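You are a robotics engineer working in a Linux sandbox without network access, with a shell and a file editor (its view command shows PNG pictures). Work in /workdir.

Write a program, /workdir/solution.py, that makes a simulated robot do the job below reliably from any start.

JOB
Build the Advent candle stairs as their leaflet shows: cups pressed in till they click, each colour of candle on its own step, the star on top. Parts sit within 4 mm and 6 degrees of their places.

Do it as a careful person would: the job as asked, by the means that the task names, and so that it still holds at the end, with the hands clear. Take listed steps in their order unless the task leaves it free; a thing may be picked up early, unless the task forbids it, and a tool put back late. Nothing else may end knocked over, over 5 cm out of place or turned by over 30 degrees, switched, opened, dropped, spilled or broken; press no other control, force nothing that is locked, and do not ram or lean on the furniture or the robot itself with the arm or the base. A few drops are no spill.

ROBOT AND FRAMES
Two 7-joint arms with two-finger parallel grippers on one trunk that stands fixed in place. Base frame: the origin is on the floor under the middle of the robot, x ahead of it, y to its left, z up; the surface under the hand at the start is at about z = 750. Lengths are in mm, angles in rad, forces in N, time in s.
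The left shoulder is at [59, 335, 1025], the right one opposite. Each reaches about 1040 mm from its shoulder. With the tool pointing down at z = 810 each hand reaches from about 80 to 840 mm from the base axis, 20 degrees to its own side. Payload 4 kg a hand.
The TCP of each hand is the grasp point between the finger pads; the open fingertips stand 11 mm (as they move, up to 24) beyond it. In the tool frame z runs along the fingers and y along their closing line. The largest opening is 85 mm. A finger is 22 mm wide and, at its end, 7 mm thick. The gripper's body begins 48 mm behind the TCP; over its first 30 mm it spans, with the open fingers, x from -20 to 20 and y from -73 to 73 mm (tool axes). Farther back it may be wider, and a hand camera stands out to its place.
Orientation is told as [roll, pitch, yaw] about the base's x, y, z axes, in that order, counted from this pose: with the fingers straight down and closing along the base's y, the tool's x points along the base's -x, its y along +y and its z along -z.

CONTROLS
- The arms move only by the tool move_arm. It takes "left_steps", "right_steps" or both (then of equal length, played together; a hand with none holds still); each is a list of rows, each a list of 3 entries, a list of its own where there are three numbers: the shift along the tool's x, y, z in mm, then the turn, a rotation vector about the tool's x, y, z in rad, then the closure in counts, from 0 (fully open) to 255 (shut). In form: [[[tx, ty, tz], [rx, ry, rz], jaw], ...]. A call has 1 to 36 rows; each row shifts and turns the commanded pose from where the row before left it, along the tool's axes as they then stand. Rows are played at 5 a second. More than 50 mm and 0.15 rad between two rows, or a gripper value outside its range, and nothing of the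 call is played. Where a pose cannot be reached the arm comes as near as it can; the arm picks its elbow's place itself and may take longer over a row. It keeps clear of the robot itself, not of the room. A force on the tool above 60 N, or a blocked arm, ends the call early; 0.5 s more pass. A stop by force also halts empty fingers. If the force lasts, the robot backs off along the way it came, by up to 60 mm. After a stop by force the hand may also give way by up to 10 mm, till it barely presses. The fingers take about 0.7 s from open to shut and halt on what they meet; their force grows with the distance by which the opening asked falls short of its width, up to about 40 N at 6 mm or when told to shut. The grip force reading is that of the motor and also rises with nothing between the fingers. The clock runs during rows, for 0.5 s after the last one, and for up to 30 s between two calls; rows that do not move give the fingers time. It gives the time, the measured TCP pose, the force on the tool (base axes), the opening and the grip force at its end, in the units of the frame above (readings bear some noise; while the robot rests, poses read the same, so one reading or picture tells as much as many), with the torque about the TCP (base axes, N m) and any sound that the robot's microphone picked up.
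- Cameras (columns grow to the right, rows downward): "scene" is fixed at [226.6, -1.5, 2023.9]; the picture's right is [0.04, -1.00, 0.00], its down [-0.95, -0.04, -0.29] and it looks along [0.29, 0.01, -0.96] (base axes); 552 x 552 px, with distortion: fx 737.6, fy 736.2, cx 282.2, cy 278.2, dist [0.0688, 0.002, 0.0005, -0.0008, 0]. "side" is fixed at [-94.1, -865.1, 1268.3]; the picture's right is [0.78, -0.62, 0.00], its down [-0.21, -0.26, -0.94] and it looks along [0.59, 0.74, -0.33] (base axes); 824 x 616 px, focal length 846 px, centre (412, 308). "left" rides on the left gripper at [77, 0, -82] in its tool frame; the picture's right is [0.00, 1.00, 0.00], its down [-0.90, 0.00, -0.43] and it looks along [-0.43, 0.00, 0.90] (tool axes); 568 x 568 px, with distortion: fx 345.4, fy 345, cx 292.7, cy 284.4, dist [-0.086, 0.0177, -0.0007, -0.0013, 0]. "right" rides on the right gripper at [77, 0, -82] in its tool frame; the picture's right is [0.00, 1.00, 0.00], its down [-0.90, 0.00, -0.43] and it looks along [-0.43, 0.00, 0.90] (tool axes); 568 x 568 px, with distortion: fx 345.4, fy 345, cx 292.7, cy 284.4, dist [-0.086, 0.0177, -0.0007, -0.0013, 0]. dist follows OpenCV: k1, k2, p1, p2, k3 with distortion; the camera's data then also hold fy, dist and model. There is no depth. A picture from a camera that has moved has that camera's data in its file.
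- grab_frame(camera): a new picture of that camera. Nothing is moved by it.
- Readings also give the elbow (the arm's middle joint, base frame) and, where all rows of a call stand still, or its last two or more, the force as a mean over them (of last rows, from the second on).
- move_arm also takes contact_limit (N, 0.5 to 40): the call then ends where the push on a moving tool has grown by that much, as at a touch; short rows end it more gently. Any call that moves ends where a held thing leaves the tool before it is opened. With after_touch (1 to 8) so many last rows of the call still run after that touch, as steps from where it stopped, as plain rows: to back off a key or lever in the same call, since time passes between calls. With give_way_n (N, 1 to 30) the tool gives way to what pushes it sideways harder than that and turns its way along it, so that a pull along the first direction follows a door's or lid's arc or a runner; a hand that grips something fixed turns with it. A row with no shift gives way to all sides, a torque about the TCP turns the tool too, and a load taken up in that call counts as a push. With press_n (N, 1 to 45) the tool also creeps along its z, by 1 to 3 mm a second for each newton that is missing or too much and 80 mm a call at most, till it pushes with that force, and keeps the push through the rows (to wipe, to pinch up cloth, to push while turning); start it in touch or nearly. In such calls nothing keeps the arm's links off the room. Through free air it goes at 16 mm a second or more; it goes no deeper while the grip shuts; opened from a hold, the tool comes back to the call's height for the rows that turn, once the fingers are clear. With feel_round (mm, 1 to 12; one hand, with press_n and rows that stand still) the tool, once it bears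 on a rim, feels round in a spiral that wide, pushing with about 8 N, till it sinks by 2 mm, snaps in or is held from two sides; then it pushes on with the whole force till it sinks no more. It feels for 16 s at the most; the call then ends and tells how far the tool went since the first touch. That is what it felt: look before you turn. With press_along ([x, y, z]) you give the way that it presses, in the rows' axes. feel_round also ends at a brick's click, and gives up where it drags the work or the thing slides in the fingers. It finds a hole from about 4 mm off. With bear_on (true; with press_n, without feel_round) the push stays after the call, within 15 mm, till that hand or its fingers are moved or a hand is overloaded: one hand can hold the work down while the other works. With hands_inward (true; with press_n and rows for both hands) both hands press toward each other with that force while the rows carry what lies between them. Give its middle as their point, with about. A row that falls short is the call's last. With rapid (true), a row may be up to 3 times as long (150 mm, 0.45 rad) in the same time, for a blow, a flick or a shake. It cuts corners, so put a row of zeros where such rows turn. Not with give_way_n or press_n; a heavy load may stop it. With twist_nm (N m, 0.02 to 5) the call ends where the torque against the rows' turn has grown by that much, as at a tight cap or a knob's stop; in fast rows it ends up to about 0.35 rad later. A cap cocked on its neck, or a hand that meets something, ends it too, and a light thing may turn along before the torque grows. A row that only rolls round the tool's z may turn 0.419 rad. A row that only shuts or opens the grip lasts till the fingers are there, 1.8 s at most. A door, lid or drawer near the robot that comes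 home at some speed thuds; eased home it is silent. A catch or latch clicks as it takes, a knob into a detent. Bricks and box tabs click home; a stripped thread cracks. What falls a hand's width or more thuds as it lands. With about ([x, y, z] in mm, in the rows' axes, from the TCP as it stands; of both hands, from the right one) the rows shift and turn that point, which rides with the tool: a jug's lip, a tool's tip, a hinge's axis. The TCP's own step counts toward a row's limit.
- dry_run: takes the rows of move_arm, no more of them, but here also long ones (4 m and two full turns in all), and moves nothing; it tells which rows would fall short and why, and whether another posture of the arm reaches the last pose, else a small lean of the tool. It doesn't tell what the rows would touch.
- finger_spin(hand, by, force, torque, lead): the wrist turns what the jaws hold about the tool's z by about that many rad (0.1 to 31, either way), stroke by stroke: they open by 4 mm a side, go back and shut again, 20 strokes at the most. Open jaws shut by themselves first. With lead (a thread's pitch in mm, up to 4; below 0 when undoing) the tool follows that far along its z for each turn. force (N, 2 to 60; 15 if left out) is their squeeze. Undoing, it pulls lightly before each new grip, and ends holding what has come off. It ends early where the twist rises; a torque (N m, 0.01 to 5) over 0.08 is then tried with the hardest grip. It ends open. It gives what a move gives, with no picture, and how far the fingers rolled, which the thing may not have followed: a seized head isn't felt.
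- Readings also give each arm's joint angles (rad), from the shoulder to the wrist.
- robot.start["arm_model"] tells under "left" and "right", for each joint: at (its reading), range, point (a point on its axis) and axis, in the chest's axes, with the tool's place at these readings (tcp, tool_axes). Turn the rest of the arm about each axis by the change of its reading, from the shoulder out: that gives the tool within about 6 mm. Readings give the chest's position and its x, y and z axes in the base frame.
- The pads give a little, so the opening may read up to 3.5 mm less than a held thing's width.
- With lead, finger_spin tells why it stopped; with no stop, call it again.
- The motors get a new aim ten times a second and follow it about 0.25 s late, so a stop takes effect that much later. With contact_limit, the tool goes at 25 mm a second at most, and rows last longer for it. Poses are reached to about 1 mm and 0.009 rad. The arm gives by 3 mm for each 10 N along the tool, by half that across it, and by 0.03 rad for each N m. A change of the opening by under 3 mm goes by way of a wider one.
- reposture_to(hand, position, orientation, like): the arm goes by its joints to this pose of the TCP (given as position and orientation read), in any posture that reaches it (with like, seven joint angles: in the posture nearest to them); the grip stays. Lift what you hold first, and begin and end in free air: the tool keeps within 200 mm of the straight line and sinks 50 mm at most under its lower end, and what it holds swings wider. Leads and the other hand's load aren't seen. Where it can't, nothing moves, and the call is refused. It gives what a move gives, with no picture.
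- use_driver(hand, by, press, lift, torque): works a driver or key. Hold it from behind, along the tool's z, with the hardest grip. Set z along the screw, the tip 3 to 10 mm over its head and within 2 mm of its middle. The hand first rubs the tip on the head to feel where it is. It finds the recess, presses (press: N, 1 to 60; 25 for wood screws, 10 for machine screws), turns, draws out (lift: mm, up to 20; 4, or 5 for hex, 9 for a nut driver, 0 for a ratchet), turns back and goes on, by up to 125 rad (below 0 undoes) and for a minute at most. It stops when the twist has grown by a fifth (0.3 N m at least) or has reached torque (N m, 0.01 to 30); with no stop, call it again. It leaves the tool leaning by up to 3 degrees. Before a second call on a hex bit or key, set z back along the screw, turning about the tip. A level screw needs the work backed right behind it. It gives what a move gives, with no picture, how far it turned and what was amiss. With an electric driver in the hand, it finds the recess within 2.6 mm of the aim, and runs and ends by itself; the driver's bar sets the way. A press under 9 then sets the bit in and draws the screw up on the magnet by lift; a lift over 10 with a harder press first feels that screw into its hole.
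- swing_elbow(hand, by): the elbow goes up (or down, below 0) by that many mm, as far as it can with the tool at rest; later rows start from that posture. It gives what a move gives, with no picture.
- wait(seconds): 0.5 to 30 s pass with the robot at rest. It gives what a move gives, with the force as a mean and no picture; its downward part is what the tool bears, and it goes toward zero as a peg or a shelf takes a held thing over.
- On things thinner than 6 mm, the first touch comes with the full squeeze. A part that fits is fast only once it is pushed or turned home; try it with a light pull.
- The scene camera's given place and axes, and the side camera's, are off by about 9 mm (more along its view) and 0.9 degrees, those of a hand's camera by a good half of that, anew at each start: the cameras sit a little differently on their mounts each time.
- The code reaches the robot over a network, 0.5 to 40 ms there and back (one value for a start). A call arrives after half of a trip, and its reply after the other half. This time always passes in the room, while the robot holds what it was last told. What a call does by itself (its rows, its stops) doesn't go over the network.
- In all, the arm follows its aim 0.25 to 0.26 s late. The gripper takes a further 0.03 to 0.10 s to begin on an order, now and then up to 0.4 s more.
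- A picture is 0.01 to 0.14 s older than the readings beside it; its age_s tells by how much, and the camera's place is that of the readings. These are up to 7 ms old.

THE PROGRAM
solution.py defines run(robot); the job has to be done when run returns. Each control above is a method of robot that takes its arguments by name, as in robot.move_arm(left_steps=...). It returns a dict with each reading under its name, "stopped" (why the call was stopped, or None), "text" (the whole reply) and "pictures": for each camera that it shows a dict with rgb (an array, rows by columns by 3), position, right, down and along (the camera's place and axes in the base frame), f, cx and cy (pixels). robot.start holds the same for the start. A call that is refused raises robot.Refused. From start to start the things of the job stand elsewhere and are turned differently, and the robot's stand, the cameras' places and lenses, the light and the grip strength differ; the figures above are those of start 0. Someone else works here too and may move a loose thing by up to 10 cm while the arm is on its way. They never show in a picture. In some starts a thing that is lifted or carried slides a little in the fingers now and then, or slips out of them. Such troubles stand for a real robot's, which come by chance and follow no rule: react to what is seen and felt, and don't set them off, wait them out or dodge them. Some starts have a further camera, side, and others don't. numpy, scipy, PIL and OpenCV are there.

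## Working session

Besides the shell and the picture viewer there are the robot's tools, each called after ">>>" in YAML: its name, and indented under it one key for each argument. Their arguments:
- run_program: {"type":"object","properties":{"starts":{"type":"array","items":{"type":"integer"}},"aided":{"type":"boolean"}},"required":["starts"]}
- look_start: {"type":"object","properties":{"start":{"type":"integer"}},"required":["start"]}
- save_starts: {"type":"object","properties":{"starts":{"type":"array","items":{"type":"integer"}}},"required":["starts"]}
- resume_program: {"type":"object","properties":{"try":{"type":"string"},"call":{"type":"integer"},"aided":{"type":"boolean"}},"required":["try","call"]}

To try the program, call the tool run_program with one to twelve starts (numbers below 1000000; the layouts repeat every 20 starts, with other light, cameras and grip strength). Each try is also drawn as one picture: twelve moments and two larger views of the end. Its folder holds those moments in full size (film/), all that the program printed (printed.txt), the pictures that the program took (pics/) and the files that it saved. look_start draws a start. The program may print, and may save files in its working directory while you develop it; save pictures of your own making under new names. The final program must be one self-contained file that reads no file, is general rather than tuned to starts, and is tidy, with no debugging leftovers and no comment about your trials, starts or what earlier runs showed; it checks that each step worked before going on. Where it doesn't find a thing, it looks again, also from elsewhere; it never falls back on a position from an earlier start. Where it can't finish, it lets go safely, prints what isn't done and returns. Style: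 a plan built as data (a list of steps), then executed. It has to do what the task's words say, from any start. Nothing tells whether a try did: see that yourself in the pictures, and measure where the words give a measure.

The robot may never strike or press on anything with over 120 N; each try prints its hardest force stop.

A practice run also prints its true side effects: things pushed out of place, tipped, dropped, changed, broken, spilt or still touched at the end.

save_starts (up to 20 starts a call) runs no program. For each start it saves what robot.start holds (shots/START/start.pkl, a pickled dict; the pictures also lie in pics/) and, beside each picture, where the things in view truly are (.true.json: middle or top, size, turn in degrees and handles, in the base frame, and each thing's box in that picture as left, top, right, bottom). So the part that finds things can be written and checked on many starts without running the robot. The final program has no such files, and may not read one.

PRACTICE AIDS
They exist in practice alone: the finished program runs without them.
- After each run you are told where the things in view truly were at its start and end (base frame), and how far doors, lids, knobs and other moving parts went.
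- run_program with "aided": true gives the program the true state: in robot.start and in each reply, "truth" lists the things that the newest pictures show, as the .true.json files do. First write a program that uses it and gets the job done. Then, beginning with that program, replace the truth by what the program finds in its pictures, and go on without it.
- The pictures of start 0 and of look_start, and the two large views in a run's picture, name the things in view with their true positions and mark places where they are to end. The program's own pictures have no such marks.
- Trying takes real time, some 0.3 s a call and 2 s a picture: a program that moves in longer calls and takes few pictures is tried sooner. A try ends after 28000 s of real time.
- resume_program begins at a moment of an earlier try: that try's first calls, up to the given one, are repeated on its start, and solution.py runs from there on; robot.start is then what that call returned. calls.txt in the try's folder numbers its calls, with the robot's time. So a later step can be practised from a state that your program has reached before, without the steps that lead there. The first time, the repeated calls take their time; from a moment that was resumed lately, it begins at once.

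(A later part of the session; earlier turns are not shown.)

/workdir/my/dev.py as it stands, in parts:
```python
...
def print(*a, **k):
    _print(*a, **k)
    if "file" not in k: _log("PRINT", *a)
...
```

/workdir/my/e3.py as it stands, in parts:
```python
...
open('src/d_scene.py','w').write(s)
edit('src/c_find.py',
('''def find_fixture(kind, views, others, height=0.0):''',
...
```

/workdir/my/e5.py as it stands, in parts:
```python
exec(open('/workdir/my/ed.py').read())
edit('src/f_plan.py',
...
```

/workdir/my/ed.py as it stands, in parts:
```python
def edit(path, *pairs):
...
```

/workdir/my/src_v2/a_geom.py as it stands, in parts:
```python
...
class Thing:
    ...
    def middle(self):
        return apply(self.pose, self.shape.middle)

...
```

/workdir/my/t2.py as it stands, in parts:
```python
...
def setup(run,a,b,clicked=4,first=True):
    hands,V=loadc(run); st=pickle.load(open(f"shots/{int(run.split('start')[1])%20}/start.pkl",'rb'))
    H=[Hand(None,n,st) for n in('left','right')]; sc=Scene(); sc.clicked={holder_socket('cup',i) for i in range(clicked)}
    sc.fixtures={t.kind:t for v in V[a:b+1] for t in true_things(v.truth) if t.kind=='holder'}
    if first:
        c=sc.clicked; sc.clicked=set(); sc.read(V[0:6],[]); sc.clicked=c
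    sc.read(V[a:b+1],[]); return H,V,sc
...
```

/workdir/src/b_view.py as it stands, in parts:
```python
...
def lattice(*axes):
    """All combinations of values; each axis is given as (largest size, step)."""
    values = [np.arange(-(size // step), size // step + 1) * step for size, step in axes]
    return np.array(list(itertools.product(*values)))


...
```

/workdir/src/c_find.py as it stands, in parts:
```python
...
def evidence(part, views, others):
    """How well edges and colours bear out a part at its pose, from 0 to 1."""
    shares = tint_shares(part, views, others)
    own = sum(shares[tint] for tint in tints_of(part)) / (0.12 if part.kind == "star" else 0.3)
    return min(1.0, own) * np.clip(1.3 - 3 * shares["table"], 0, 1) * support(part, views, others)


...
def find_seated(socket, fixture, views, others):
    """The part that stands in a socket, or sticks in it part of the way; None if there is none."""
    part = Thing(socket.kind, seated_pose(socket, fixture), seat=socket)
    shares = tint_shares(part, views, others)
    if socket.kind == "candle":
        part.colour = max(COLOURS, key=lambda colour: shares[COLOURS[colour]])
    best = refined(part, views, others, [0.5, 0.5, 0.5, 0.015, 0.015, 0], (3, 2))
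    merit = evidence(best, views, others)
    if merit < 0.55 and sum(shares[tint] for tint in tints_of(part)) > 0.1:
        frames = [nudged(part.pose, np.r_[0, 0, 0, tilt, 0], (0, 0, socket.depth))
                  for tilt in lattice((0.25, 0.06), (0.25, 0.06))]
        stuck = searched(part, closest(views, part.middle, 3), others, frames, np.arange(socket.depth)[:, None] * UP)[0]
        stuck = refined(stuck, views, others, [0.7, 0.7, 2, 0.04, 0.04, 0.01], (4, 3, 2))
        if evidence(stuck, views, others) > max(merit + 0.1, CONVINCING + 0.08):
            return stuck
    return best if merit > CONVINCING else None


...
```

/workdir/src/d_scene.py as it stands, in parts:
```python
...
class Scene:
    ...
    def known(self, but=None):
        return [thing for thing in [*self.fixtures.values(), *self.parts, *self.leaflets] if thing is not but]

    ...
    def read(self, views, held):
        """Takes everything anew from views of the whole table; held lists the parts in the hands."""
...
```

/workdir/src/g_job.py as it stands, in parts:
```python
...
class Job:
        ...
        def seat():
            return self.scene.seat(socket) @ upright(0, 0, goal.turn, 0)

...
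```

```bash
cd /workdir; cat src/g_job.py
```

```text
# ---------------------------------------------------------------- the job

# Poses of the left hand as (x, y, z, yaw); the right hand takes their mirror images.
PARKED = (360, 590, 1100, 1.4)
SHOWING = (520, 0, 980, 1.45)
OVERVIEW = [(370, 300, 1120, 0.3), (370, 90, 1120, 0.0), (530, 200, 1100, 0.1)]
FURTHER_VIEWS = [(330, 500, 1100, 1.1), (560, 440, 1080, 1.6), (560, 40, 1080, 1.3), (330, 130, 1080, 2.2)]
VARIATIONS = [(0, 0, 0, 0), (30, -25, -25, 0.15), (-20, 25, -15, -0.15)]
ROUND_THE_HOLDER = [(-10, 60, 980, 0.0), (-50, 70, 930, 1.0), (-60, 70, 950, 2.0)]
# Offsets, across and along the fingers' closing line, at which a part is tried in its socket.
PROBES = [(0, 0), (0, 0), (2, 0), (-2, 0), (0, 1.5), (0, -1.5)]
TOUCH = 4.0
CLICK_FORCES = (16.0, 28.0, 38.0)
ATTEMPTS = 16


def describe(step):
    kind, colour, index = step
    return f"{colour + ' ' if colour else ''}{kind} on step {index + 1}"


class Job:
    def __init__(self, robot):
        readings = dict(robot.start)
        self.robot, self.scene = robot, Scene()
        self.hands = [Hand(robot, name, readings) for name in ("left", "right")]
        self.calibrated, self.in_doubt = False, True
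        self.offsets = itertools.cycle(np.array(VARIATIONS))

    # ------------------------------------------------------------ getting about

    def way(self, hand, goal, opening=None, onward=()):
        """A route to the safe height above the goal that is in reach, as are the onward poses; else None."""
        points = body(opening or hand.opening, hand.load)
        for level in (False, True):
            path = route(self.scene, hand, hand.pose, goal, points, level)
            if hand.reaches([*path, *onward]):
                return path
        return None

    def follow(self, hand, path, opening=None):
        """Goes along a route; an empty hand takes the opening on its way."""
        if not path:
            raise Trouble(f"the {hand.name} hand has no way to where it is needed")
        if path[0][2, 3] > hand.pose[2, 3] + 3:
            hand.move([shifted(hand.pose, min(24, path[0][2, 3] - hand.pose[2, 3]) * UP), path[0]], 22)
        if opening and not hand.load:
            hand.set_opening(opening)
        hand.move(path[1:])

    def travel(self, hand, goal, opening=None):
        self.follow(hand, self.way(hand, goal, opening), opening)

    def park(self, hand):
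        home = hand.station(*PARKED)
        if np.linalg.norm((hand.pose - home)[:3, 3]) < 15:
            return
        path = self.way(hand, home, WIDE)
        if not path:
            x, y, z = hand.pose[:3, 3]
            high = tool_pose(min(x, 450), y, max(z, 1100), lean_and_yaw(hand.pose)[1])
            hand.play(rows_along(hand.pose, [shifted(hand.pose, (high[2, 3] - z) * UP), high], hand.jaw, 30, 0.1))
            if hand.straighten(home):
                return
        self.follow(hand, path or self.way(hand, home, WIDE), WIDE)

    def other(self, hand):
        return next(other for other in self.hands if other is not hand)

    def make_way_for(self, hand):
        self.park(self.other(hand))

    def back_off(self):
        """Brings both hands up and aside, in their usual posture."""
        for hand in sorted(self.hands, key=lambda hand: hand.pose[2, 3]):
            above = raised(self.scene, hand.pose, body(hand.opening, hand.load))
            hand.play(rows_along(hand.pose, [above], hand.jaw, 20, 1))
            self.park(hand)
            hand.straighten(hand.station(*PARKED))

    # ------------------------------------------------------------ looking

    def views_from(self, stations):
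        """Pictures from the poses that stations(hand) gives, as far as they are in reach."""
        views = []
        for hand in self.hands:
            for goal in stations(hand):
                points = body(WIDE, hand.load)
                roomy = self.scene.crowding(apply(raised(self.scene, goal, points), points)) < 1
                path = roomy and self.way(hand, goal, WIDE)
                if path:
                    self.follow(hand, path, WIDE)
                    views.append(hand.look())
            self.park(hand)
        return views

    def calibrate_cameras(self, views):
        """Finds out how the cameras sit on the hands, from views of the holder from all round."""
        def adjust(holder, views, reach):
            seen = [(view, tracked(holder, [view], [], reach, 8)) for view in views]
            seen = [(view, alone) for view, alone in seen if support(alone, [view]) > 0.5]
            if len({view.hand for view, _ in seen}) < 2:
                raise Trouble("the holder is not in view of both hands")
            good, alone = map(list, zip(*seen))
            return calibrate(good, calibrate(good, [holder], [], alone), [])[0], good

        for hand in self.hands:
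            hand.mount = pose()
        central = views[1::len(OVERVIEW)] + views[2::len(OVERVIEW)]
        found = [(find_fixture("holder", [view], [], 5), view) for view in central]
        found = [(support(holder, [view]), holder) for holder, view in found if holder]
        if not found:
            raise Trouble("the holder is not in view")
        holder = max(found, key=lambda pair: pair[0])[1]
        holder = adjust(holder.at(upright(*holder.pose[:2, 3], yaw_of(holder.pose))), views, 24)[0]
        self.scene.leaflets = find_leaflets(views)
        x, y = holder.pose[:2, 3]
        close = self.views_from(lambda hand: [hand.station(x + dx, hand.side * y + dy, z, yaw)
                                              for dx, dy, z, yaw in ROUND_THE_HOLDER])
        holder, good = adjust(holder, views + close, 8)
        if sum(view in good and support(holder, [view]) > 0.5 for view in close) < len(close) - 1:
            raise Trouble("the views of the holder do not agree")
        self.scene.fixtures, self.scene.leaflets, self.calibrated = {"holder": holder}, [], True

    def survey(self, step):
        """Looks the table over, and from further places if a part is not seen."""
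        self.back_off()
        offset = next(self.offsets)
        views = self.views_from(lambda hand: [hand.station(*station + offset) for station in OVERVIEW])
        if not self.calibrated:
            self.calibrate_cameras(views)
        held = [part for hand in self.hands for part in hand.held]
        self.scene.read(views, held)
        if self.scene.missing(held) or "holder" not in self.scene.fixtures:
            views += self.views_from(lambda hand: [hand.station(*station + offset) for station in FURTHER_VIEWS])
            self.scene.read(views, held)
        for kind, colour in self.scene.missing(held).elements():
            self.examine(Thing(kind, pose(), colour), views)
        if not self.has_all_for(step):
            raise Trouble(f"what is needed for the {describe(step)} is not in view")
        self.in_doubt = False

    def examine(self, wanted, views):
        """Takes close looks at likely places, for a part that may lean on something."""
        for spot in self.scene.new_spots(wanted, views):
            hand = self.hands[int(spot[1] < 0)]
            ring_round = [hand.station(spot[0] - 15 * np.cos(yaw), hand.side * spot[1] - 15 * np.sin(yaw), 0, yaw)
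                          for yaw in (0.3, 1.3, 2.3, 3.3)]
            close = self.views_from(lambda other: ring_round if other is hand else [])
            known = self.scene.known()
            if len(close) > 1:
                part = max((find(wanted, spot, close, known) for find in (find_resting, find_leaning)),
                           key=lambda part: likelihood(part, close, known))
                if likelihood(part, close, known) - 0.05 * self.scene.doubts(part) > CONVINCING:
                    self.scene.parts.append(part)
                    self.scene.clutter = find_clutter(views, self.scene.known())
                    return
            self.scene.examined.append(spot)

    def see_fixture(self, kind, view, others=()):
        if view.takes_in(self.scene.fixtures[kind]) and not self.scene.follow(kind, [view], others):
            raise Trouble(f"the {kind} is no longer there")

    def see_again(self, hand, part):
        """Finds the part that the hand is heading for in a new picture, if that takes it in."""
        views, scene = [hand.look()], self.scene
        if part.seat:
            self.see_fixture(part.seat.fixture, views[0])
        if not views[0].takes_in(part):
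            return
        others = scene.known(part)
        if part.seat:
            again = refined(part, views, others, [0.7, 0.7, 0.2, 0.015, 0.015, 0], (3, 2))
        else:
            again = searched(part, views, others, [part.pose], lattice((8, 1), (8, 1), (0, 1)) @ part.pose[:3, :3])[0]
            spread = [2, 2, 0, 0, 0, 0 if is_round(part.kind, part.tilt) else 0.1]
            again = refined(again, views, others, spread, (5, 3, 2))
        if (evidence if part.seat else likelihood)(again, views, others) < CONVINCING - 0.05:
            scene.refuted.append(part.middle)
            raise Trouble(f"the {part.kind} is not where it was seen")
        part.pose = again.pose

    def see_load(self, hand, socket, adjust=True):
        """Checks the held part and the fixture below it in a new picture; tells whether the part is clear."""
        view, load = hand.look(), hand.load
        views = [view.relative_to(hand.pose)]
        others = [part.at(inverse(hand.pose) @ part.pose) for part in self.scene.parts]
        down = -UP @ hand.held[0].pose[:3, :3]
        kept = refined(load, views, others, [0.5, 0.4, 0.6, 0.008, 0.012, 0.004], (3, 2))
        slid = searched(load, views, others, [load.pose], np.arange(-8, 26, 0.4)[:, None] * down)[0]
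        slid = refined(slid, views, others, [0.8, 0.4, 1.5, 0.008, 0.025, 0.004], (4, 3, 2))
        gain = support(slid, views, others, down) - support(kept, views, others, down)
        if np.linalg.norm(slid.middle - kept.middle) > 1.5 and gain > (0.12 if adjust else 0.2):
            hand.load = kept = slid
        elif adjust:
            hand.load = kept
        if socket:
            self.see_fixture(socket.fixture, view, hand.held)
        return support(kept, views, others) > CONVINCING

    def measure_load(self, hand):
        """Shows the held part to the other hand's camera, to find out how it sits in the fingers."""
        onlooker = self.other(hand)
        self.make_way_for(hand)
        self.travel(hand, hand.station(*SHOWING))
        views = [hand.look().relative_to(hand.pose)]
        for yaw in (-0.3, 0.1):
            path = self.way(onlooker, onlooker_pose(hand.held[0].middle, onlooker.side * yaw), WIDE)
            if path:
                self.follow(onlooker, path, WIDE)
                views.append(onlooker.look().relative_to(hand.pose))
        self.park(onlooker)
        load, fingers = hand.load, [Thing("gripper", pose(), shape=gripper_in_view(round(hand.opening, 1)))]
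        frames = [nudged(load.pose, np.r_[0, 0, 0, 0, swivel, 0], (0, 0, hand.grip.height))
                  for swivel in lattice((1.0, 0.05))[:, 0]]
        shifts = (lattice((15, 1.5), (0, 1), (20, 1.5)) + [0, 0, 8]) @ load.pose[:3, :3]
        trials = [refined(trial, views, fingers, [3, 0.2, 3, 0.003, 0.08, 0.003], (5, 3, 2, 2))
                  for trial in [load, *searched(load, views, fingers, frames, shifts, keep=5)]]
        best = max(trials, key=lambda trial: support(trial, views, fingers) + 0.04 * (trial is trials[0]))
        if support(best, views, fingers) > CONVINCING:
            hand.load = best
        hand.hold = MEASURED

    # ------------------------------------------------------------ handling

    def plan_transfer(self, parts, sockets):
        """One of the parts with a way to move it, which is None if the fingers get round none of them."""
        for part in parts:
            planner = Planner(self.scene, self.hands, part)
            for goals in planner.goal_lists(sockets):
                for transfer in planner.transfers(goals, 12):
                    self.make_way_for(transfer.hand)
                    if transfer.hand.reaches(planner.path(transfer)):
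                        return part, transfer
        return parts[0], None

    def plan_placing(self, hand, sockets):
        planner = Planner(self.scene, self.hands, hand.held[0])
        self.make_way_for(hand)
        for goals in itertools.chain(planner.goal_lists(sockets), [planner.hanging_goals(hand)]):
            options = planner.placings(hand, hand.grip, hand.load.pose, goals)
            options.sort(key=lambda option: option[0] + 0.3 * abs(option[2] - hand.winding(hand.pose)))
            for _, goal, _ in options[:8]:
                tool = goal.pose @ inverse(hand.load.pose)
                if self.way(hand, tool, onward=[tool]):
                    return goal
        raise Trouble(f"there is no way to put the {hand.load.kind} down")

    def pick(self, part, transfer):
        """Grips a part; tells whether it did, or needs a new plan."""
        hand, grip, planned = transfer.hand, transfer.grip, part.pose

        def stance():
            return part.pose @ inverse(planned) @ transfer.stance

        def grasp():
            return stance() @ inverse(transfer.hold)

        aim = grasp()
        hand.avoid(aim)
        self.travel(hand, aim, grip.opening)
        self.see_again(hand, part)
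        if np.linalg.norm((grasp() - aim)[:3, 3]) > 8 or not hand.reaches([grasp()]):
            return False
        if hand.feel(shifted(grasp(), 3 * UP), TOUCH + 1, 12):
            hand.avoid(aim, np.inf)
            raise Trouble(f"the hand met something on its way to the {part.kind}")
        self.see_again(hand, part)
        hand.settle(grasp(), (0, 0, fingertip(grip.width)))
        hold = inverse(hand.pose) @ stance()
        hand.work_fingers(SHUT)
        if not -4 < hand.opening - grip.width < 2.5:
            hand.work_fingers(grip.opening)
            raise Trouble(f"the fingers did not close on the {part.kind} as they should")
        pinch, across = (0, 0, grip.height), hold[:3, :3] @ turn([0, 0, grip.roll])[:, 1]
        centring = np.r_[0, -apply(hold, pinch)[1], 0, swing(across, [0, 1, 0])]
        hand.load, hand.grip = Thing(part.kind, nudged(hold, centring, pinch), part.colour), grip
        hand.hold = DOUBTFUL if part.kind == "star" else ASSUMED
        self.scene.parts.remove(part)
        return True

    def release(self, hand):
        """Opens the fingers, draws them back and lifts the hand clear; gives the part as it was left."""
        (part,), hand.load = hand.held, None
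        self.scene.parts.append(part)
        hand.work_fingers(hand.grip.width + 10)
        back = hand.pose @ pose((0, 0, -35))
        hand.move([back, raised(self.scene, back, body(hand.opening))], 22)
        return part

    def set_down(self, hand, goal):
        tool = goal.pose @ inverse(hand.load.pose)
        self.travel(hand, tool)
        self.see_load(hand, None, False)
        drop = apply(hand.pose @ hand.load.pose, part_skin(hand.load.kind))[:, 2].min() - TABLE
        if not hand.feel(shifted(hand.pose, (8 - drop) * UP), TOUCH, 12):
            hand.feel(shifted(hand.pose, -25 * UP), TOUCH - 1, 1.5)
        self.release(hand)
        self.in_doubt = True

    def insert(self, hand, goal):
        """Brings the load into a socket and presses it home, unless what it sees there calls for a new plan."""
        socket = goal.socket

        def seat():
            return self.scene.seat(socket) @ upright(0, 0, goal.turn, 0)

        def tool_at(height, offset=(0, 0)):
            tool = seat() @ inverse(hand.load.pose)
            return shifted(tool, turn(lean_and_yaw(tool)[1] * UP) @ [*offset, height])

        def height():
            return hand.held[0].pose[2, 3] - seat()[2, 3]

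        planned = tool_at(0)
        self.travel(hand, planned)
        if not self.see_load(hand, socket, hand.hold != MEASURED) and hand.hold != MEASURED:
            hand.hold = DOUBTFUL
            return
        hand.avoid(planned)
        if (np.linalg.norm((tool_at(0) - planned)[:3]) > 8 or angle(tool_at(0)[:3, 2], planned[:3, 2]) > 0.1
                or not hand.reaches([tool_at(0)])):
            return
        if hand.feel(tool_at(socket.depth + 6), TOUCH + 1, 12):
            raise Trouble(f"the {socket.kind} met something above the {socket.fixture}")
        hand.heard_click = False
        for offset in PROBES:
            self.see_load(hand, socket, False)
            hand.settle(tool_at(socket.depth + 3, offset), hand.load.pose[:3, 3])
            hand.feel(shifted(hand.pose, -height() * UP), TOUCH, 1.5)
            if height() < socket.depth - 2.5 and self.press_home(hand, socket, height):
                break
            hand.move([shifted(hand.pose, (socket.depth + 6 - height()) * UP)], 6)
        else:
            raise Trouble(f"the {socket.kind} does not go into the {socket.fixture}")
        part = self.release(hand)
        part.pose, part.seat = seat(), socket
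        self.see_again(hand, part)

    def press_home(self, hand, socket, height):
        """Pushes a part that has entered its socket all the way in; a cup in the holder has to click."""
        def push(force):
            return hand.feel(shifted(hand.pose, -(max(height(), 0) + 4 + 0.8 * force) * UP), force, 1.5)

        if socket[:2] != ("holder", "cup"):
            return push(2 * TOUCH) and -6 < height() < socket.depth / 2
        for force in CLICK_FORCES:
            if not hand.heard_click:
                push(force)
        if hand.heard_click:
            self.scene.clicked.add(socket)
        return hand.heard_click

    def press_again(self, hand, socket):
        """Makes sure of a cup that sits all the way down in the holder, where it may have clicked already."""
        hand.heard_click = False
        self.press_home(hand, socket, lambda: 0)
        self.scene.clicked.add(socket)
        self.release(hand).seat = socket

    def shove(self, part):
        """Brings a part that the fingers cannot get round into the open."""
        for _, hand, start, way, on_top in [] if part.seat else Planner(self.scene, self.hands, part).shoves()[:12]:
            self.make_way_for(hand)
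            if self.way(hand, start, SHUT, [start, shifted(start, way)]):
                break
        else:
            raise Trouble(f"there is no way to take hold of the {part.kind}")
        self.scene.shoved.append(start[:3, 3])
        self.travel(hand, start, SHUT)
        if hand.feel(shifted(start, 5 * UP), TOUCH + 1, 12):
            raise Trouble(f"the hand met something on its way to the {part.kind}")
        hand.settle(start, (0, 0, fingertip(SHUT)))
        if on_top:
            rows = hand.rest(6) + rows_along(start, [shifted(start, way)], hand.jaw, 4, 1) + hand.rest(2)
            hand.play(rows, press_n=TOUCH)
        else:
            hand.feel(shifted(start, way), TOUCH + 1, 3)
        self.in_doubt = True

    # ------------------------------------------------------------ the steps

    def candidates(self, step):
        """The parts that could serve a step: one in or over its socket, or else the free ones, from the low end on."""
        kind, colour, index = step
        socket, along = holder_socket(kind, index), self.scene.fixtures["holder"].pose[:3, 0]
        parts = [part for part in self.scene.parts if (part.kind, part.colour) == (kind, colour)]
        there = [part for part in parts if part.seat == socket or part in self.scene.lying_over(socket)]
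        free = [part for part in parts if part.seat not in self.scene.clicked]
        return there or sorted(free, key=lambda part: part.middle @ along)

    def is_done(self, step):
        kind, colour, index = step
        part = self.scene.part_in(holder_socket(kind, index))
        return (bool(part) and part.colour == colour and self.scene.is_home(part)
                and (kind != "cup" or part.seat in self.scene.clicked))

    def has_all_for(self, step):
        return "holder" in self.scene.fixtures and bool(self.candidates(step) or any(hand.load for hand in self.hands))

    def advance(self, step):
        """Does the next thing that brings a step nearer to being done."""
        socket, goal = holder_socket(step[0], step[2]), None
        hand = next((hand for hand in self.hands if hand.load), None)
        if not hand:
            part, transfer = self.plan_transfer(self.candidates(step), [socket, *self.scene.spare_sockets(socket.kind)])
            if not transfer:
                return self.shove(part)
            if not self.pick(part, transfer):
                return None
            hand, goal = transfer.hand, transfer.goal
            if part.seat == socket and socket.kind == "cup" and self.scene.is_home(part):
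                return self.press_again(hand, socket)
        if hand.hold == DOUBTFUL and (not goal or goal.socket):
            self.measure_load(hand)
            goal = None
        if not goal:
            fits = (hand.load.kind, hand.load.colour) == step[:2] and self.scene.is_free(socket)
            goal = self.plan_placing(hand, [socket] * fits + self.scene.spare_sockets(hand.load.kind))
        return self.insert(hand, goal) if goal.socket else self.set_down(hand, goal)

    def carry_out(self, step):
        """Works at a step until it is seen to be done; tells whether it is."""
        for hand in self.hands:
            hand.avoided.clear()
        for _ in range(ATTEMPTS):
            try:
                if self.in_doubt or not self.has_all_for(step):
                    self.survey(step)
                if not self.is_done(step):
                    self.advance(step)
                if self.is_done(step) and not self.in_doubt:
                    return True
            except (Trouble, self.robot.Refused) as trouble:
                print(f"{describe(step)}: {trouble}")
                self.in_doubt = True
                for hand in self.hands:
                    hand.hold = DOUBTFUL
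        return False

    def let_go(self):
        """Puts down whatever is still held, and brings the hands clear."""
        for hand in self.hands:
            try:
                if hand.load:
                    self.set_down(hand, self.plan_placing(hand, []))
                self.park(hand)
            except (Trouble, self.robot.Refused) as trouble:
                print(f"clearing up: {trouble}")


def run(robot):
    job = Job(robot)
    finished = all(job.carry_out(step) for step in PLAN)
    if finished:
        job.in_doubt = True
        finished = all(job.carry_out(step) for step in PLAN)
    job.let_go()
    if finished:
        print("The candle stairs are built.")
    else:
        print("Not done:", ", ".join(describe(step) for step in PLAN if not job.is_done(step)) or "the last check")
```

```bash
cd /workdir; cat my/show.py; cat my/off.py | head -60; cat my/t2.py; cat my/dev.py | head -120; cat my/drop.py my/which.py
```

```text
exec(open('/workdir/my/off.py').read())
# usage: run:x,y,z:half:first:last:n   the n nearest views among first..last that show the point
ims=[]
for spec in sys.argv[1:]:
    run,xyz,half,a,b,n=spec.split(':'); hands,V=loadc(run); c=np.array([float(q) for q in xyz.split(',')]); half=int(half)
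    idx=sorted([i for i in range(int(a),min(len(V),int(b)+1)) if V[i].shows(c)],key=lambda i:np.linalg.norm(V[i].camera[:3,3]-c))[:int(n)]
    for i in idx:
        v=V[i]; p=v.pixels(c).round(); h=int(half*345/np.linalg.norm(v.camera[:3,3]-c))
        ims.append(label(cv2.resize(draw(v,[],1,(p[0]-h,p[1]-h,p[0]+h,p[1]+h)),(380,380),interpolation=cv2.INTER_CUBIC),f'{run} {i}'))
sheet(ims,min(4,len(ims)))
import sys,pickle,json,glob,time,os
import numpy as np
np.set_printoptions(precision=2,suppress=True,linewidth=170)
for f in sorted(glob.glob('/workdir/src/*.py')): exec(compile(open(f).read(),f,'exec'))
DOWN_=np.diag([-1.,1.,-1.])
class FH:
    def __init__(s,n): s.name=n; s.mount=np.eye(4)
class Lazy:
    def __init__(s,shots,hands): s.shots=shots; s.hands=hands; s.c={}
    def __len__(s): return len(s.shots)
    def __getitem__(s,i):
        if isinstance(i,slice): return [s[k] for k in range(*i.indices(len(s)))]
        if i not in s.c:
            tag,cam,r,L=s.shots[i]; h=s.hands[cam]
            h.pose=pose(L[cam+'_position'],Rotation.from_euler('xyz',L[cam+'_orientation']).as_matrix()@DOWN_); h.opening=L[cam+'_gripper_width']
            v=View(r['pictures'][cam],h); v.tag=tag; v.truth=r.get('truth'); v.raw=r['pictures'][cam]['rgb']
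            if len(s.c)>40: s.c.clear()
            s.c[i]=v
        return s.c[i]
def load(run,hands=None):
    hands=hands or {n:FH(n) for n in('left','right')}
    return hands,Lazy(pickle.load(open(f'/workdir/runs/{run}/shots.pkl','rb')),hands)
KIND={'stepped holder':('holder',0),'cup block':('cup block',0),'candle block':('candle block',90),'star block':('star block',90),'candle cup':('cup',0),'advent candle':('candle',0),'wooden star':('star',0)}
def true_things(T):
    out=[]
    for t in T:
        if t['name'] in KIND and t['tilt']<5:
            k,o=KIND[t['name']]; out.append(Thing(k,upright(*t['centre'][:2],np.radians(t['yaw']+o),t['centre'][2]-t['size'][2]/2)))
    return out
def start_truth(s):
    T=[]
    for c in('scene','left','right','side'):
        for t in json.load(open(f'/workdir/shots/{s%20}/pics/000_{c}.true.json'))['things']:
            if not any(u['name']==t['name'] and u['centre']==t['centre'] for u in T): T.append(t)
    return T
def draw(v,things,scale=1,crop=None,grip=False,gamma=.7):
    im=cv2.resize((255*(np.clip(v.rgb,0,255)/255.)**gamma).astype(np.uint8),None,fx=scale,fy=scale,interpolation=cv2.INTER_CUBIC)
    for t in things:
        _,px,_=v.contour(t,[o for o in things if o is not t])
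        for p in px: cv2.circle(im,tuple(np.round(((p+.5)*scale-.5)*8).astype(int)),6,(255,0,255),-1,cv2.LINE_AA,3)
    if grip:
        for s in v.gripper.shape.solids:
            cv2.polylines(im,[cv2.convexHull(((v.pixels(apply(v.tool,s))+.5)*scale).astype(np.int32))],True,(0,255,255),1)
    if crop is not None:
        x0,y0,x1,y1=[int(c*scale) for c in crop]; P=int(400*scale); im=cv2.copyMakeBorder(im,P,P,P,P,0)[y0+P:y1+P,x0+P:x1+P].copy()
    return im
def around(v,t,half): 
    c=v.pixels(t.middle).round(); return (c[0]-half,c[1]-half,c[0]+half,c[1]+half)
def sheet(ims,cols,out='/workdir/my/t.png'):
    h=max(i.shape[0] for i in ims);w=max(i.shape[1] for i in ims)
    ims=[cv2.copyMakeBorder(i,0,h-i.shape[0],0,w-i.shape[1],0) for i in ims]
    while len(ims)%cols: ims.append(np.zeros_like(ims[0]))
    cv2.imwrite(out,np.vstack([np.hstack(ims[i:i+cols]) for i in range(0,len(ims),cols)])[...,::-1])
def label(im,s): cv2.putText(im,s,(3,13),0,.45,(255,255,0),1); return im
def bundle(hands,views,things,others=(),reaches=(14,10,6,4,3,2,2),dz=False):
    names=list(hands)
    def unpack(x):
        mounts={n:hands[n].mount@pose(x[6*i:6*i+3],turn(x[6*i+3:6*i+6])) for i,n in enumerate(names)}
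        o=6*len(names)
        return mounts,[t.at(nudged(t.pose,[x[o+3*i],x[o+3*i+1],0,0,0,x[o+3*i+2]])) for i,t in enumerate(things)]
exec(open('/workdir/my/off.py').read())
def setup(run,a,b,clicked=4,first=True):
    hands,V=loadc(run); st=pickle.load(open(f"shots/{int(run.split('start')[1])%20}/start.pkl",'rb'))
    H=[Hand(None,n,st) for n in('left','right')]; sc=Scene(); sc.clicked={holder_socket('cup',i) for i in range(clicked)}
    sc.fixtures={t.kind:t for v in V[a:b+1] for t in true_things(v.truth) if t.kind=='holder'}
    if first:
        c=sc.clicked; sc.clicked=set(); sc.read(V[0:6],[]); sc.clicked=c
    sc.read(V[a:b+1],[]); return H,V,sc
def show(t):
    a=t.stance@inverse(t.hold); print('  ',t.hand.name,round(t.cost,1),t.grip.width,t.grip.opening,round(t.grip.height),'lean',round(np.degrees(t.grip.lean)),t.goal.socket[:3] if t.goal.socket else (t.goal.pose[:3,3],np.degrees(angle(t.goal.pose[:3,2],UP)).round()))
def plans(H,sc,part,sock):
    P=Planner(sc,H,part); t0=time.time()
    for goals in P.goal_lists([sock,*sc.spare_sockets(part.kind)]):
        T=P.transfers(goals,12)
        for t in T[:2]: show(t)
        if T: break
    else:
        for s in P.shoves()[:4]: print('   shove',s.hand.name,round(s.cost,1),s.start[:3,3],s.way,s.on_top)
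    print('   cpu',round(time.time()-t0))


# ======== development hooks (not part of the final program)
import pickle as _pk, time as _tm, traceback as _tb, sys as _sys
np.set_printoptions(precision=2, suppress=True, linewidth=200)
_LOG = open("log.txt", "w"); _SHOTS = []; _J = {}
def _log(*a):
    print(f"[{_J['job'].hands[0].readings['t']:6.1f}]", *a, file=_LOG, flush=True)
def _wrap(cls, name, before=None, after=None):
    f = getattr(cls, name)
    def g(self, *a, **k):
        if before: before(self, *a, **k)
        t = _tm.process_time()
        r = f(self, *a, **k)
        if after: after(self, r, _tm.process_time() - t, *a, **k)
        return r
    setattr(cls, name, g)
_NAME = {"cup": "candle cup", "candle": "advent candle", "star": "wooden star", "holder": "stepped holder"}
def _truth(thing):
    T = [t for t in _J.get("truth") or [] if t["name"] == _NAME.get(thing.kind, thing.kind)]
    if not T: return ""
    t = min(T, key=lambda t: np.linalg.norm(np.array(t["centre"]) - thing.middle))
    return f"err {thing.middle - t['centre']} tilt {np.degrees(thing.tilt):.1f}/{t['tilt']}"
class _Robot:
    def __init__(s, r): s.r = r; s.start = r.start; s.Refused = r.Refused
    def __getattr__(s, n):
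        def call(**k):
            r = getattr(s.r, n)(**k)
            if r.get("truth"): _J["truth"] = r["truth"]
            extra = [l[:150] for l in r["text"].split("\n") if not l.startswith(("left_", "right_", "chest", "t:", "left joint", "right joint")) and "as much as was asked" not in l]
            if n == "grab_frame":
                rd = _J["job"].hands[0].readings
                f = _sys._getframe(2); tag = f.f_code.co_name
                if tag == "g": tag = _sys._getframe(3).f_code.co_name
                _SHOTS.append((tag, k["camera"], r, {a: b for a, b in rd.items() if a not in ("pictures", "truth", "text", "arm_model")}))
            elif n == "dry_run":
                if "every row is in reach" not in r["text"]: _log("  dry:", r["text"][:230].replace("\n", " | "))
            elif extra: _log("  ", n, extra)
            return r
        return call
def _feel(h, r, dt, goal, force, stride):
    _log(f"   feel {force} stop={r} left {goal[:3,3]-h.pose[:3,3]} F{h.readings[h.name+'_wrist_force']} w{h.opening}", f"bottom {h.held[0].pose[:3,3]}" if h.load else "")
_wrap(Hand, "feel", after=_feel)
_wrap(Hand, "settle", after=lambda h, r, dt, goal, point=(0,0,0): _log("   settle", apply(goal, point) - apply(h.pose, point)))
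_wrap(Hand, "work_fingers", after=lambda h, r, dt, o: _log("   fingers", o, h.opening, h.readings[h.name + "_finger_force"]))
def _lastview(j, hand):
    return [_J["view"]]
_wrap(Hand, "look", after=lambda h, r, dt: _J.__setitem__("view", r))
def _again0(j, hand, part): _J["p0"] = part.pose.copy()
_wrap(Job, "see_again", _again0, lambda j, r, dt, hand, part: _log(f"  again #{len(_SHOTS)-1} {part.kind} d{(part.pose-_J['p0'])[:3,3]} ev {evidence(part,[_J['view']],j.scene.known(part)):.2f}", _truth(part), f"cpu {dt:.1f}"))
def _load0(j, hand, s, a=True): _J["l0"] = hand.load.pose.copy(); _J["f0"] = s and j.scene.seat(s)
def _load1(j, r, dt, hand, s, a=True):
    f = s and j.scene.fixtures[s.fixture]
    _log(f"  load #{len(_SHOTS)-1} d{(hand.load.pose-_J['l0'])[:3,3]} r{np.degrees(turn_vector(hand.load.pose[:3,:3]@_J['l0'][:3,:3].T))} sup {support(hand.held[0],[_J['view']]):.2f}", _truth(hand.held[0]),
         f"| seat d{(j.scene.seat(s)-_J['f0'])[:3,3]} sup {support(f,[_J['view']],j.scene.known(f)+hand.held):.2f}" if s else "", f"cpu {dt:.1f}")
_wrap(Job, "see_load", _load0, _load1)
_wrap(Job, "measure_load", lambda j,h: _load0(j,h,None), lambda j,r,dt,h: _log(f"MEASURE #{len(_SHOTS)-1} d{(h.load.pose-_J['l0'])[:3,3]} r{np.degrees(turn_vector(h.load.pose[:3,:3]@_J['l0'][:3,:3].T))} sup {support(h.held[0],[_J['view']],[Thing('g',h.pose,shape=gripper_in_view(round(h.opening,1)))]):.2f}", _truth(h.held[0]), f"cpu {dt:.1f}"))
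def _plan1(j, r, dt, parts, socket):
    p, t = r
    if not t: return _log(f"PLAN none for {p.colour or p.kind} at {p.middle} cpu {dt:.1f}")
    a = t.stance @ inverse(t.hold); b = t.goal.pose @ inverse(t.hold)
    _log(f"PLAN {p.colour or p.kind} at {p.middle} tilt {np.degrees(p.tilt):.0f} -> {t.goal.socket[:3] if t.goal.socket else t.goal.pose[:3,3]} {t.hand.name} cost {t.cost:.1f} w{t.grip.width}/{t.grip.opening} h{t.grip.height:.0f} lean {np.degrees(t.grip.lean):.0f} yaw {lean_and_yaw(a)[1]:.2f}->{lean_and_yaw(b)[1]:.2f} cpu {dt:.1f}")
_wrap(Job, "plan_transfer", after=_plan1)
_wrap(Job, "plan_placing", after=lambda j, g, dt, *a: _log("PLACING", g.socket[:3] if g.socket else g.pose[:3, 3], f"cpu {dt:.1f}"))
def _read1(s, r, dt, views, held):
    _log(f"READ {len(views)} views to #{len(_SHOTS)-1} cpu {dt:.1f} leaflets {len(s.leaflets)}", {k: (f.pose[:2, 3].round().tolist(), round(float(support(f, views, s.known(f))), 2)) for k, f in s.fixtures.items()})
    _log("    ", "; ".join(f"{p.colour or p.kind} {p.seat[:3:2] if p.seat else p.middle.round()} t{np.degrees(p.tilt):.0f} {(evidence if p.seat else likelihood)(p, views, s.known(p)):.2f}" for p in s.parts))
_wrap(Scene, "read", after=_read1)
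_wrap(Job, "calibrate_cameras", after=lambda j, r, dt, v: _log("CAL", [h.mount[:3, 3] for h in j.hands], f"cpu {dt:.1f}"))
_wrap(Job, "shove", after=lambda j, r, dt, p: _log(f"PLAN shoved cpu {dt:.1f}"))
def _cap(j, step):
    j.count = getattr(j, 'count', []) + [step]
    if j.count.count(step) > 12: raise RuntimeError('too many surveys')
_wrap(Job, "survey", _cap)
_wrap(Job, "__init__", lambda j, r: _J.__setitem__("job", j))
_print = print
def print(*a, **k):
    _print(*a, **k)
    if "file" not in k: _log("PRINT", *a)
_run = run
def run(robot):
    try:
        _run(_Robot(robot))
    except Exception:
        _log(_tb.format_exc()); _print(_tb.format_exc()[-200:])
    finally:
        j = _J["job"]; _log("END")
        for s in _SHOTS: s[2].pop("text", None)
        _pk.dump(_SHOTS, open("shots.pkl", "wb"))
        _pk.dump({h.name: (h.mount, h.table_chroma) for h in j.hands}, open("cal.pkl", "wb"))

# ======== development: let go of some parts on their way, to practise recovery
DROPS = set()
def _choose(j, r):
    rng = np.random.default_rng(int(abs(r.start["left_position"][0] * 977 + r.start["right_position"][1] * 13)) + SEED)
    DROPS.update(PLAN[i] for i in [*rng.choice(4, NCUP, replace=False), *4 + rng.choice(4, NCANDLE, replace=False), *[8] * int(rng.random() < PSTAR)])
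_wrap(Job, "__init__", _choose)
_wrap(Job, "advance", lambda j, step: _J.__setitem__("step", step))
_travel = Job.travel
def _dropping(j, hand, goal, opening=None):
    load = hand.load
    if load and _J.get("step") in DROPS:
        DROPS.remove(_J["step"])
        rng = np.random.default_rng(int(abs(hand.pose[0, 3] * 1000)))
        path = route(j.scene, hand, hand.pose, goal, body(hand.opening, load))
        n = 1 if rng.random() < 0.4 else int(rng.integers(1, len(path) + 1))
        hand.move(path[:n], 22)
        _log(f"DROP {load.colour or load.kind} at {hand.held[0].middle} step {n}/{len(path)}")
        hand.load = None; hand.work_fingers(hand.grip.width + 6); hand.load = load; hand.work_fingers(0)
    return _travel(j, hand, goal, opening)
Job.travel = _dropping
SEED, NCUP, NCANDLE, PSTAR = 2, 0, 0, 1
```

```bash
cd /workdir; grep -v "^\[[0-9.]*\]      " runs/021_start74/log.txt | grep -n -i "star" | cut -c1-220 | sed -n 1,40p
```

```text
2:[  71.1] READ 6 views to #11 cpu 18.7 leaflets 3 {'holder': ([544.0, 39.0], 0.74), 'star block': ([480.0, -214.0], 0.78), 'candle block': ([464.0, 246.0], 0.75), 'cup block': ([410.0, 20.0], 0.79)}
3:[  71.1]      yellow ('star block', 0) t1 0.72; star ('star block', 0) t0 0.64; blue ('candle block', 0) t0 0.77; red ('candle block', 1) t1 0.74; green ('candle block', 2) t1 0.77; cup [ 356. -129.  768.] t0 0.60; cup
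121:[ 422.9] PLAN star at [ 439.76 -216.21  808.25] tilt 0 -> ('holder', 'star', 4) left cost 8.6 w12/30 h68 lean 15 yaw 1.64->1.97 cpu 0.4
122:[ 426.4]   again #52 star d[-0.45  0.43 -0.01] ev 0.66 err [-0.48  0.48  0.24] tilt 0.3/0 cpu 0.1
124:[ 432.3]   again #53 star d[ 1.28 -0.32 -0.04] ev 0.46 err [0.2  0.24 0.2 ] tilt 0.6/0 cpu 1.3
127:[ 439.2] DROP star at [ 437.81 -215.98  982.1 ] step 1/4
130:[ 442.2] PRINT star on step 5: the star has slipped out of the left hand
131:[ 477.6] READ 6 views to #59 cpu 27.2 leaflets 3 {'holder': ([544.0, 39.0], 0.72), 'star block': ([480.0, -214.0], 0.68), 'candle block': ([464.0, 246.0], 0.76), 'cup block': ([410.0, 20.0], 0.73)}
133:[ 535.9] READ 14 views to #67 cpu 27.2 leaflets 3 {'holder': ([545.0, 39.0], 0.73), 'star block': ([480.0, -214.0], 0.63), 'candle block': ([464.0, 246.0], 0.75), 'cup block': ([410.0, 20.0], 0.76)}
135:[ 704.0] PRINT star on step 5: what is needed for the star on step 5 is not in view
136:[ 765.0] READ 6 views to #85 cpu 27.3 leaflets 3 {'holder': ([544.0, 39.0], 0.72), 'star block': ([480.0, -214.0], 0.61), 'candle block': ([464.0, 246.0], 0.8), 'cup block': ([410.0, 20.0], 0.81)}
138:[ 822.5] READ 14 views to #93 cpu 41.3 leaflets 3 {'holder': ([545.0, 39.0], 0.7), 'star block': ([480.0, -214.0], 0.61), 'candle block': ([464.0, 246.0], 0.77), 'cup block': ([410.0, 20.0], 0.8)}
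140:[ 984.3] PRINT star on step 5: what is needed for the star on step 5 is not in view
141:[1040.5] READ 6 views to #111 cpu 25.9 leaflets 3 {'holder': ([544.0, 39.0], 0.71), 'star block': ([480.0, -214.0], 0.69), 'candle block': ([464.0, 246.0], 0.75), 'cup block': ([410.0, 20.0], 0.79)}
142:[1096.7] READ 14 views to #119 cpu 25.9 leaflets 3 {'holder': ([545.0, 39.0], 0.73), 'star block': ([480.0, -214.0], 0.66), 'candle block': ([464.0, 246.0], 0.73), 'cup block': ([410.0, 20.0], 0.79)}
143:[1259.3] PRINT star on step 5: what is needed for the star on step 5 is not in view
144:[1316.5] READ 6 views to #137 cpu 27.5 leaflets 3 {'holder': ([544.0, 39.0], 0.72), 'star block': ([480.0, -214.0], 0.67), 'candle block': ([464.0, 246.0], 0.76), 'cup block': ([410.0, 20.0], 0.72)}
145:[1374.7] READ 14 views to #145 cpu 27.8 leaflets 3 {'holder': ([544.0, 39.0], 0.73), 'star block': ([480.0, -214.0], 0.63), 'candle block': ([464.0, 246.0], 0.77), 'cup block': ([410.0, 20.0], 0.74)}
146:[1524.9] PLAN star at [ 422.32 -216.86  814.61] tilt 25 -> ('holder', 'star', 4) left cost 8.5 w12/30 h68 lean 7 yaw 1.61->1.97 cpu 1.1
147:[1560.4]   again #158 star d[-0.36 -0.04  0.  ] ev 0.59 err [-0.05  0.12  0.61] tilt 25.4/26 cpu 0.1
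149:[1565.2] PRINT star on step 5: the hand met something on its way to the star
150:[1603.5] READ 6 views to #164 cpu 23.3 leaflets 3 {'holder': ([544.0, 39.0], 0.71), 'star block': ([480.0, -214.0], 0.6), 'candle block': ([464.0, 246.0], 0.8), 'cup block': ([410.0, 20.0], 0.82)}
151:[1656.7] READ 14 views to #172 cpu 49.7 leaflets 3 {'holder': ([544.0, 39.0], 0.71), 'star block': ([480.0, -214.0], 0.6), 'candle block': ([464.0, 246.0], 0.77), 'cup block': ([410.0, 20.0], 0.81)}
152:[1837.4] PRINT star on step 5: what is needed for the star on step 5 is not in view
153:[1896.7] READ 6 views to #190 cpu 28.5 leaflets 3 {'holder': ([544.0, 39.0], 0.72), 'star block': ([480.0, -214.0], 0.69), 'candle block': ([464.0, 246.0], 0.75), 'cup block': ([410.0, 20.0], 0.79)}
154:[1955.6] READ 14 views to #198 cpu 28.7 leaflets 3 {'holder': ([545.0, 39.0], 0.74), 'star block': ([480.0, -214.0], 0.65), 'candle block': ([464.0, 246.0], 0.76), 'cup block': ([410.0, 20.0], 0.79)}
155:[2110.5] PRINT star on step 5: what is needed for the star on step 5 is not in view
156:[2169.3] READ 6 views to #216 cpu 26.9 leaflets 3 {'holder': ([544.0, 39.0], 0.72), 'star block': ([480.0, -214.0], 0.68), 'candle block': ([464.0, 246.0], 0.74), 'cup block': ([410.0, 20.0], 0.73)}
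157:[2226.7] READ 14 views to #224 cpu 25.7 leaflets 3 {'holder': ([544.0, 39.0], 0.72), 'star block': ([480.0, -214.0], 0.63), 'candle block': ([464.0, 246.0], 0.73), 'cup block': ([410.0, 20.0], 0.75)}
158:[2389.3] PRINT star on step 5: what is needed for the star on step 5 is not in view
159:[2451.2] READ 6 views to #242 cpu 26.8 leaflets 3 {'holder': ([544.0, 39.0], 0.71), 'star block': ([480.0, -214.0], 0.61), 'candle block': ([464.0, 247.0], 0.82), 'cup block': ([410.0, 20.0], 0.81)}
160:[2507.9] READ 14 views to #250 cpu 40.7 leaflets 3 {'holder': ([545.0, 39.0], 0.72), 'star block': ([480.0, -214.0], 0.61), 'candle block': ([464.0, 246.0], 0.78), 'cup block': ([410.0, 20.0], 0.8)}
161:[2667.7] PRINT star on step 5: what is needed for the star on step 5 is not in view
162:[2723.1] READ 6 views to #268 cpu 24.1 leaflets 3 {'holder': ([544.0, 39.0], 0.71), 'star block': ([480.0, -214.0], 0.69), 'candle block': ([464.0, 246.0], 0.75), 'cup block': ([410.0, 20.0], 0.78)}
163:[2777.7] READ 14 views to #276 cpu 24.3 leaflets 3 {'holder': ([545.0, 39.0], 0.73), 'star block': ([480.0, -214.0], 0.66), 'candle block': ([464.0, 246.0], 0.76), 'cup block': ([410.0, 20.0], 0.77)}
164:[2935.5] PRINT star on step 5: what is needed for the star on step 5 is not in view
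165:[2991.3] READ 6 views to #294 cpu 31.0 leaflets 3 {'holder': ([544.0, 39.0], 0.72), 'star block': ([480.0, -214.0], 0.68), 'candle block': ([464.0, 246.0], 0.75), 'cup block': ([410.0, 20.0], 0.73)}
166:[3051.8] READ 14 views to #302 cpu 24.0 leaflets 3 {'holder': ([545.0, 39.0], 0.73), 'star block': ([480.0, -214.0], 0.64), 'candle block': ([464.0, 246.0], 0.76), 'cup block': ([410.0, 20.0], 0.76)}
167:[3211.1] PRINT star on step 5: what is needed for the star on step 5 is not in view
168:[3269.7] READ 6 views to #320 cpu 24.9 leaflets 3 {'holder': ([544.0, 39.0], 0.7), 'star block': ([480.0, -214.0], 0.61), 'candle block': ([464.0, 246.0], 0.81), 'cup block': ([410.0, 20.0], 0.81)}
```

```bash
cd /workdir; python3 my/show.py 021_start74:425,-217,810:80:54:90:4 021_start74:425,-217,810:80:146:158:4; sed -n 146,150p runs/021_start74/log.txt | cut -c1-250
```

```text
[1316.5] READ 6 views to #137 cpu 27.5 leaflets 3 {'holder': ([544.0, 39.0], 0.72), 'star block': ([480.0, -214.0], 0.67), 'candle block': ([464.0, 246.0], 0.76), 'cup block': ([410.0, 20.0], 0.72)}
[1316.5]      cup ('holder', 0) t0 0.57; cup ('holder', 1) t0 0.60; cup ('holder', 2) t0 0.62; cup ('holder', 3) t0 0.59; red ('holder', 0) t1 0.71; yellow ('holder', 1) t1 0.71; green ('holder', 2) t2 0.67; blue ('holder', 3) t0 0.78
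[1374.7] READ 14 views to #145 cpu 27.8 leaflets 3 {'holder': ([544.0, 39.0], 0.73), 'star block': ([480.0, -214.0], 0.63), 'candle block': ([464.0, 246.0], 0.77), 'cup block': ([410.0, 20.0], 0.74)}
[1374.7]      cup ('holder', 0) t0 0.57; cup ('holder', 1) t0 0.59; cup ('holder', 2) t0 0.60; cup ('holder', 3) t0 0.61; red ('holder', 0) t1 0.69; yellow ('holder', 1) t1 0.69; green ('holder', 2) t1 0.64; blue ('holder', 3) t0 0.74
[1524.9] PLAN star at [ 422.32 -216.86  814.61] tilt 25 -> ('holder', 'star', 4) left cost 8.5 w12/30 h68 lean 7 yaw 1.61->1.97 cpu 1.1
```

View /workdir/my/t.png

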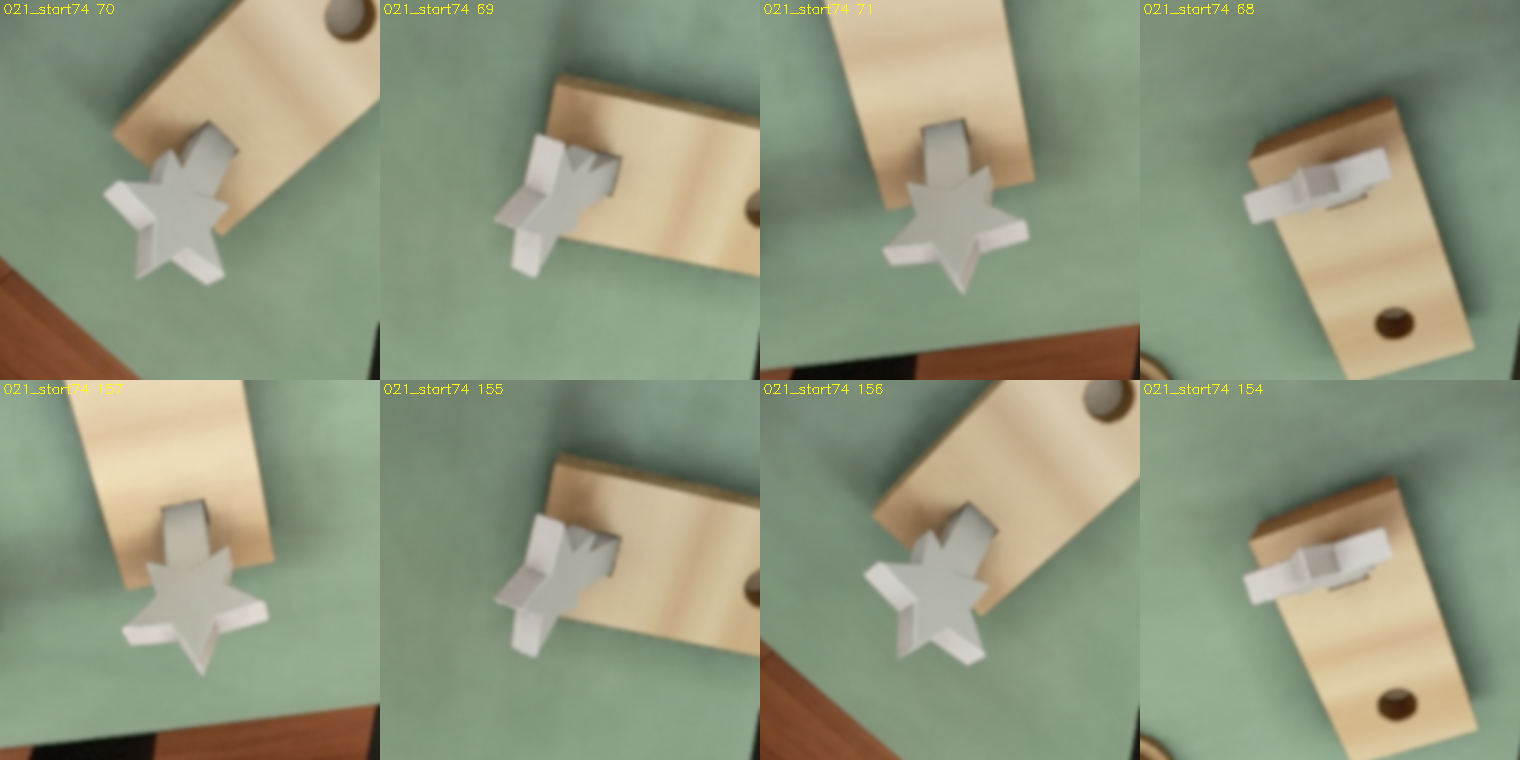

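```bash
cd /workdir; cp -r src my/src_v3; cat my/ed.py; python3 - <<'E'
exec(open('my/ed.py').read())
edit('src/c_find.py',("for tilt in lattice((0.25, 0.06), (0.25, 0.06))]","for tilt in lattice((0.55, 0.06), (0.55, 0.06)) if np.linalg.norm(tilt) < 0.55]"))
E
cat > my/t.py <<'E'
exec(open('/workdir/my/t2.py').read())
for a,b in ((54,59),(80,85),(106,111),(159,164)):
    t0=time.time(); H,V,sc=setup('021_start74',a,b,first=(a==54))
    print(a,[(p.colour or p.kind,p.seat and p.seat[:3:2],round(np.degrees(p.tilt)),p.middle.round(1), round(evidence(p,V[a:b+1],sc.known(p)),2)) for p in sc.parts if p.kind=='star'],len(sc.parts),round(time.time()-t0))
E
python3 my/t.py
```

```text
def edit(path, *pairs):
    p='/workdir/'+path; s=open(p).read()
    for old,new in pairs:
        if isinstance(old,tuple):
            a=s.index(old[0]); b=s.index(old[1],a) if old[1] else len(s); s=s[:a]+new+s[b:]
        else:
            assert s.count(old)==1,(s.count(old),old); s=s.replace(old,new)
    open(p,'w').write(s)
54 [('star', ('star block', 0), 25, array([ 422.1, -216.9,  814.7]), np.float64(0.56))] 9 38
80 [('star', ('star block', 0), 25, array([ 422.1, -216.7,  814.7]), np.float64(0.63))] 9 31
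106 [('star', ('star block', 0), 26, array([ 422.3, -217. ,  814.3]), np.float64(0.57))] 9 21
159 [('star', ('star block', 0), 24, array([ 423. , -216.6,  815.1]), np.float64(0.68))] 9 27
```

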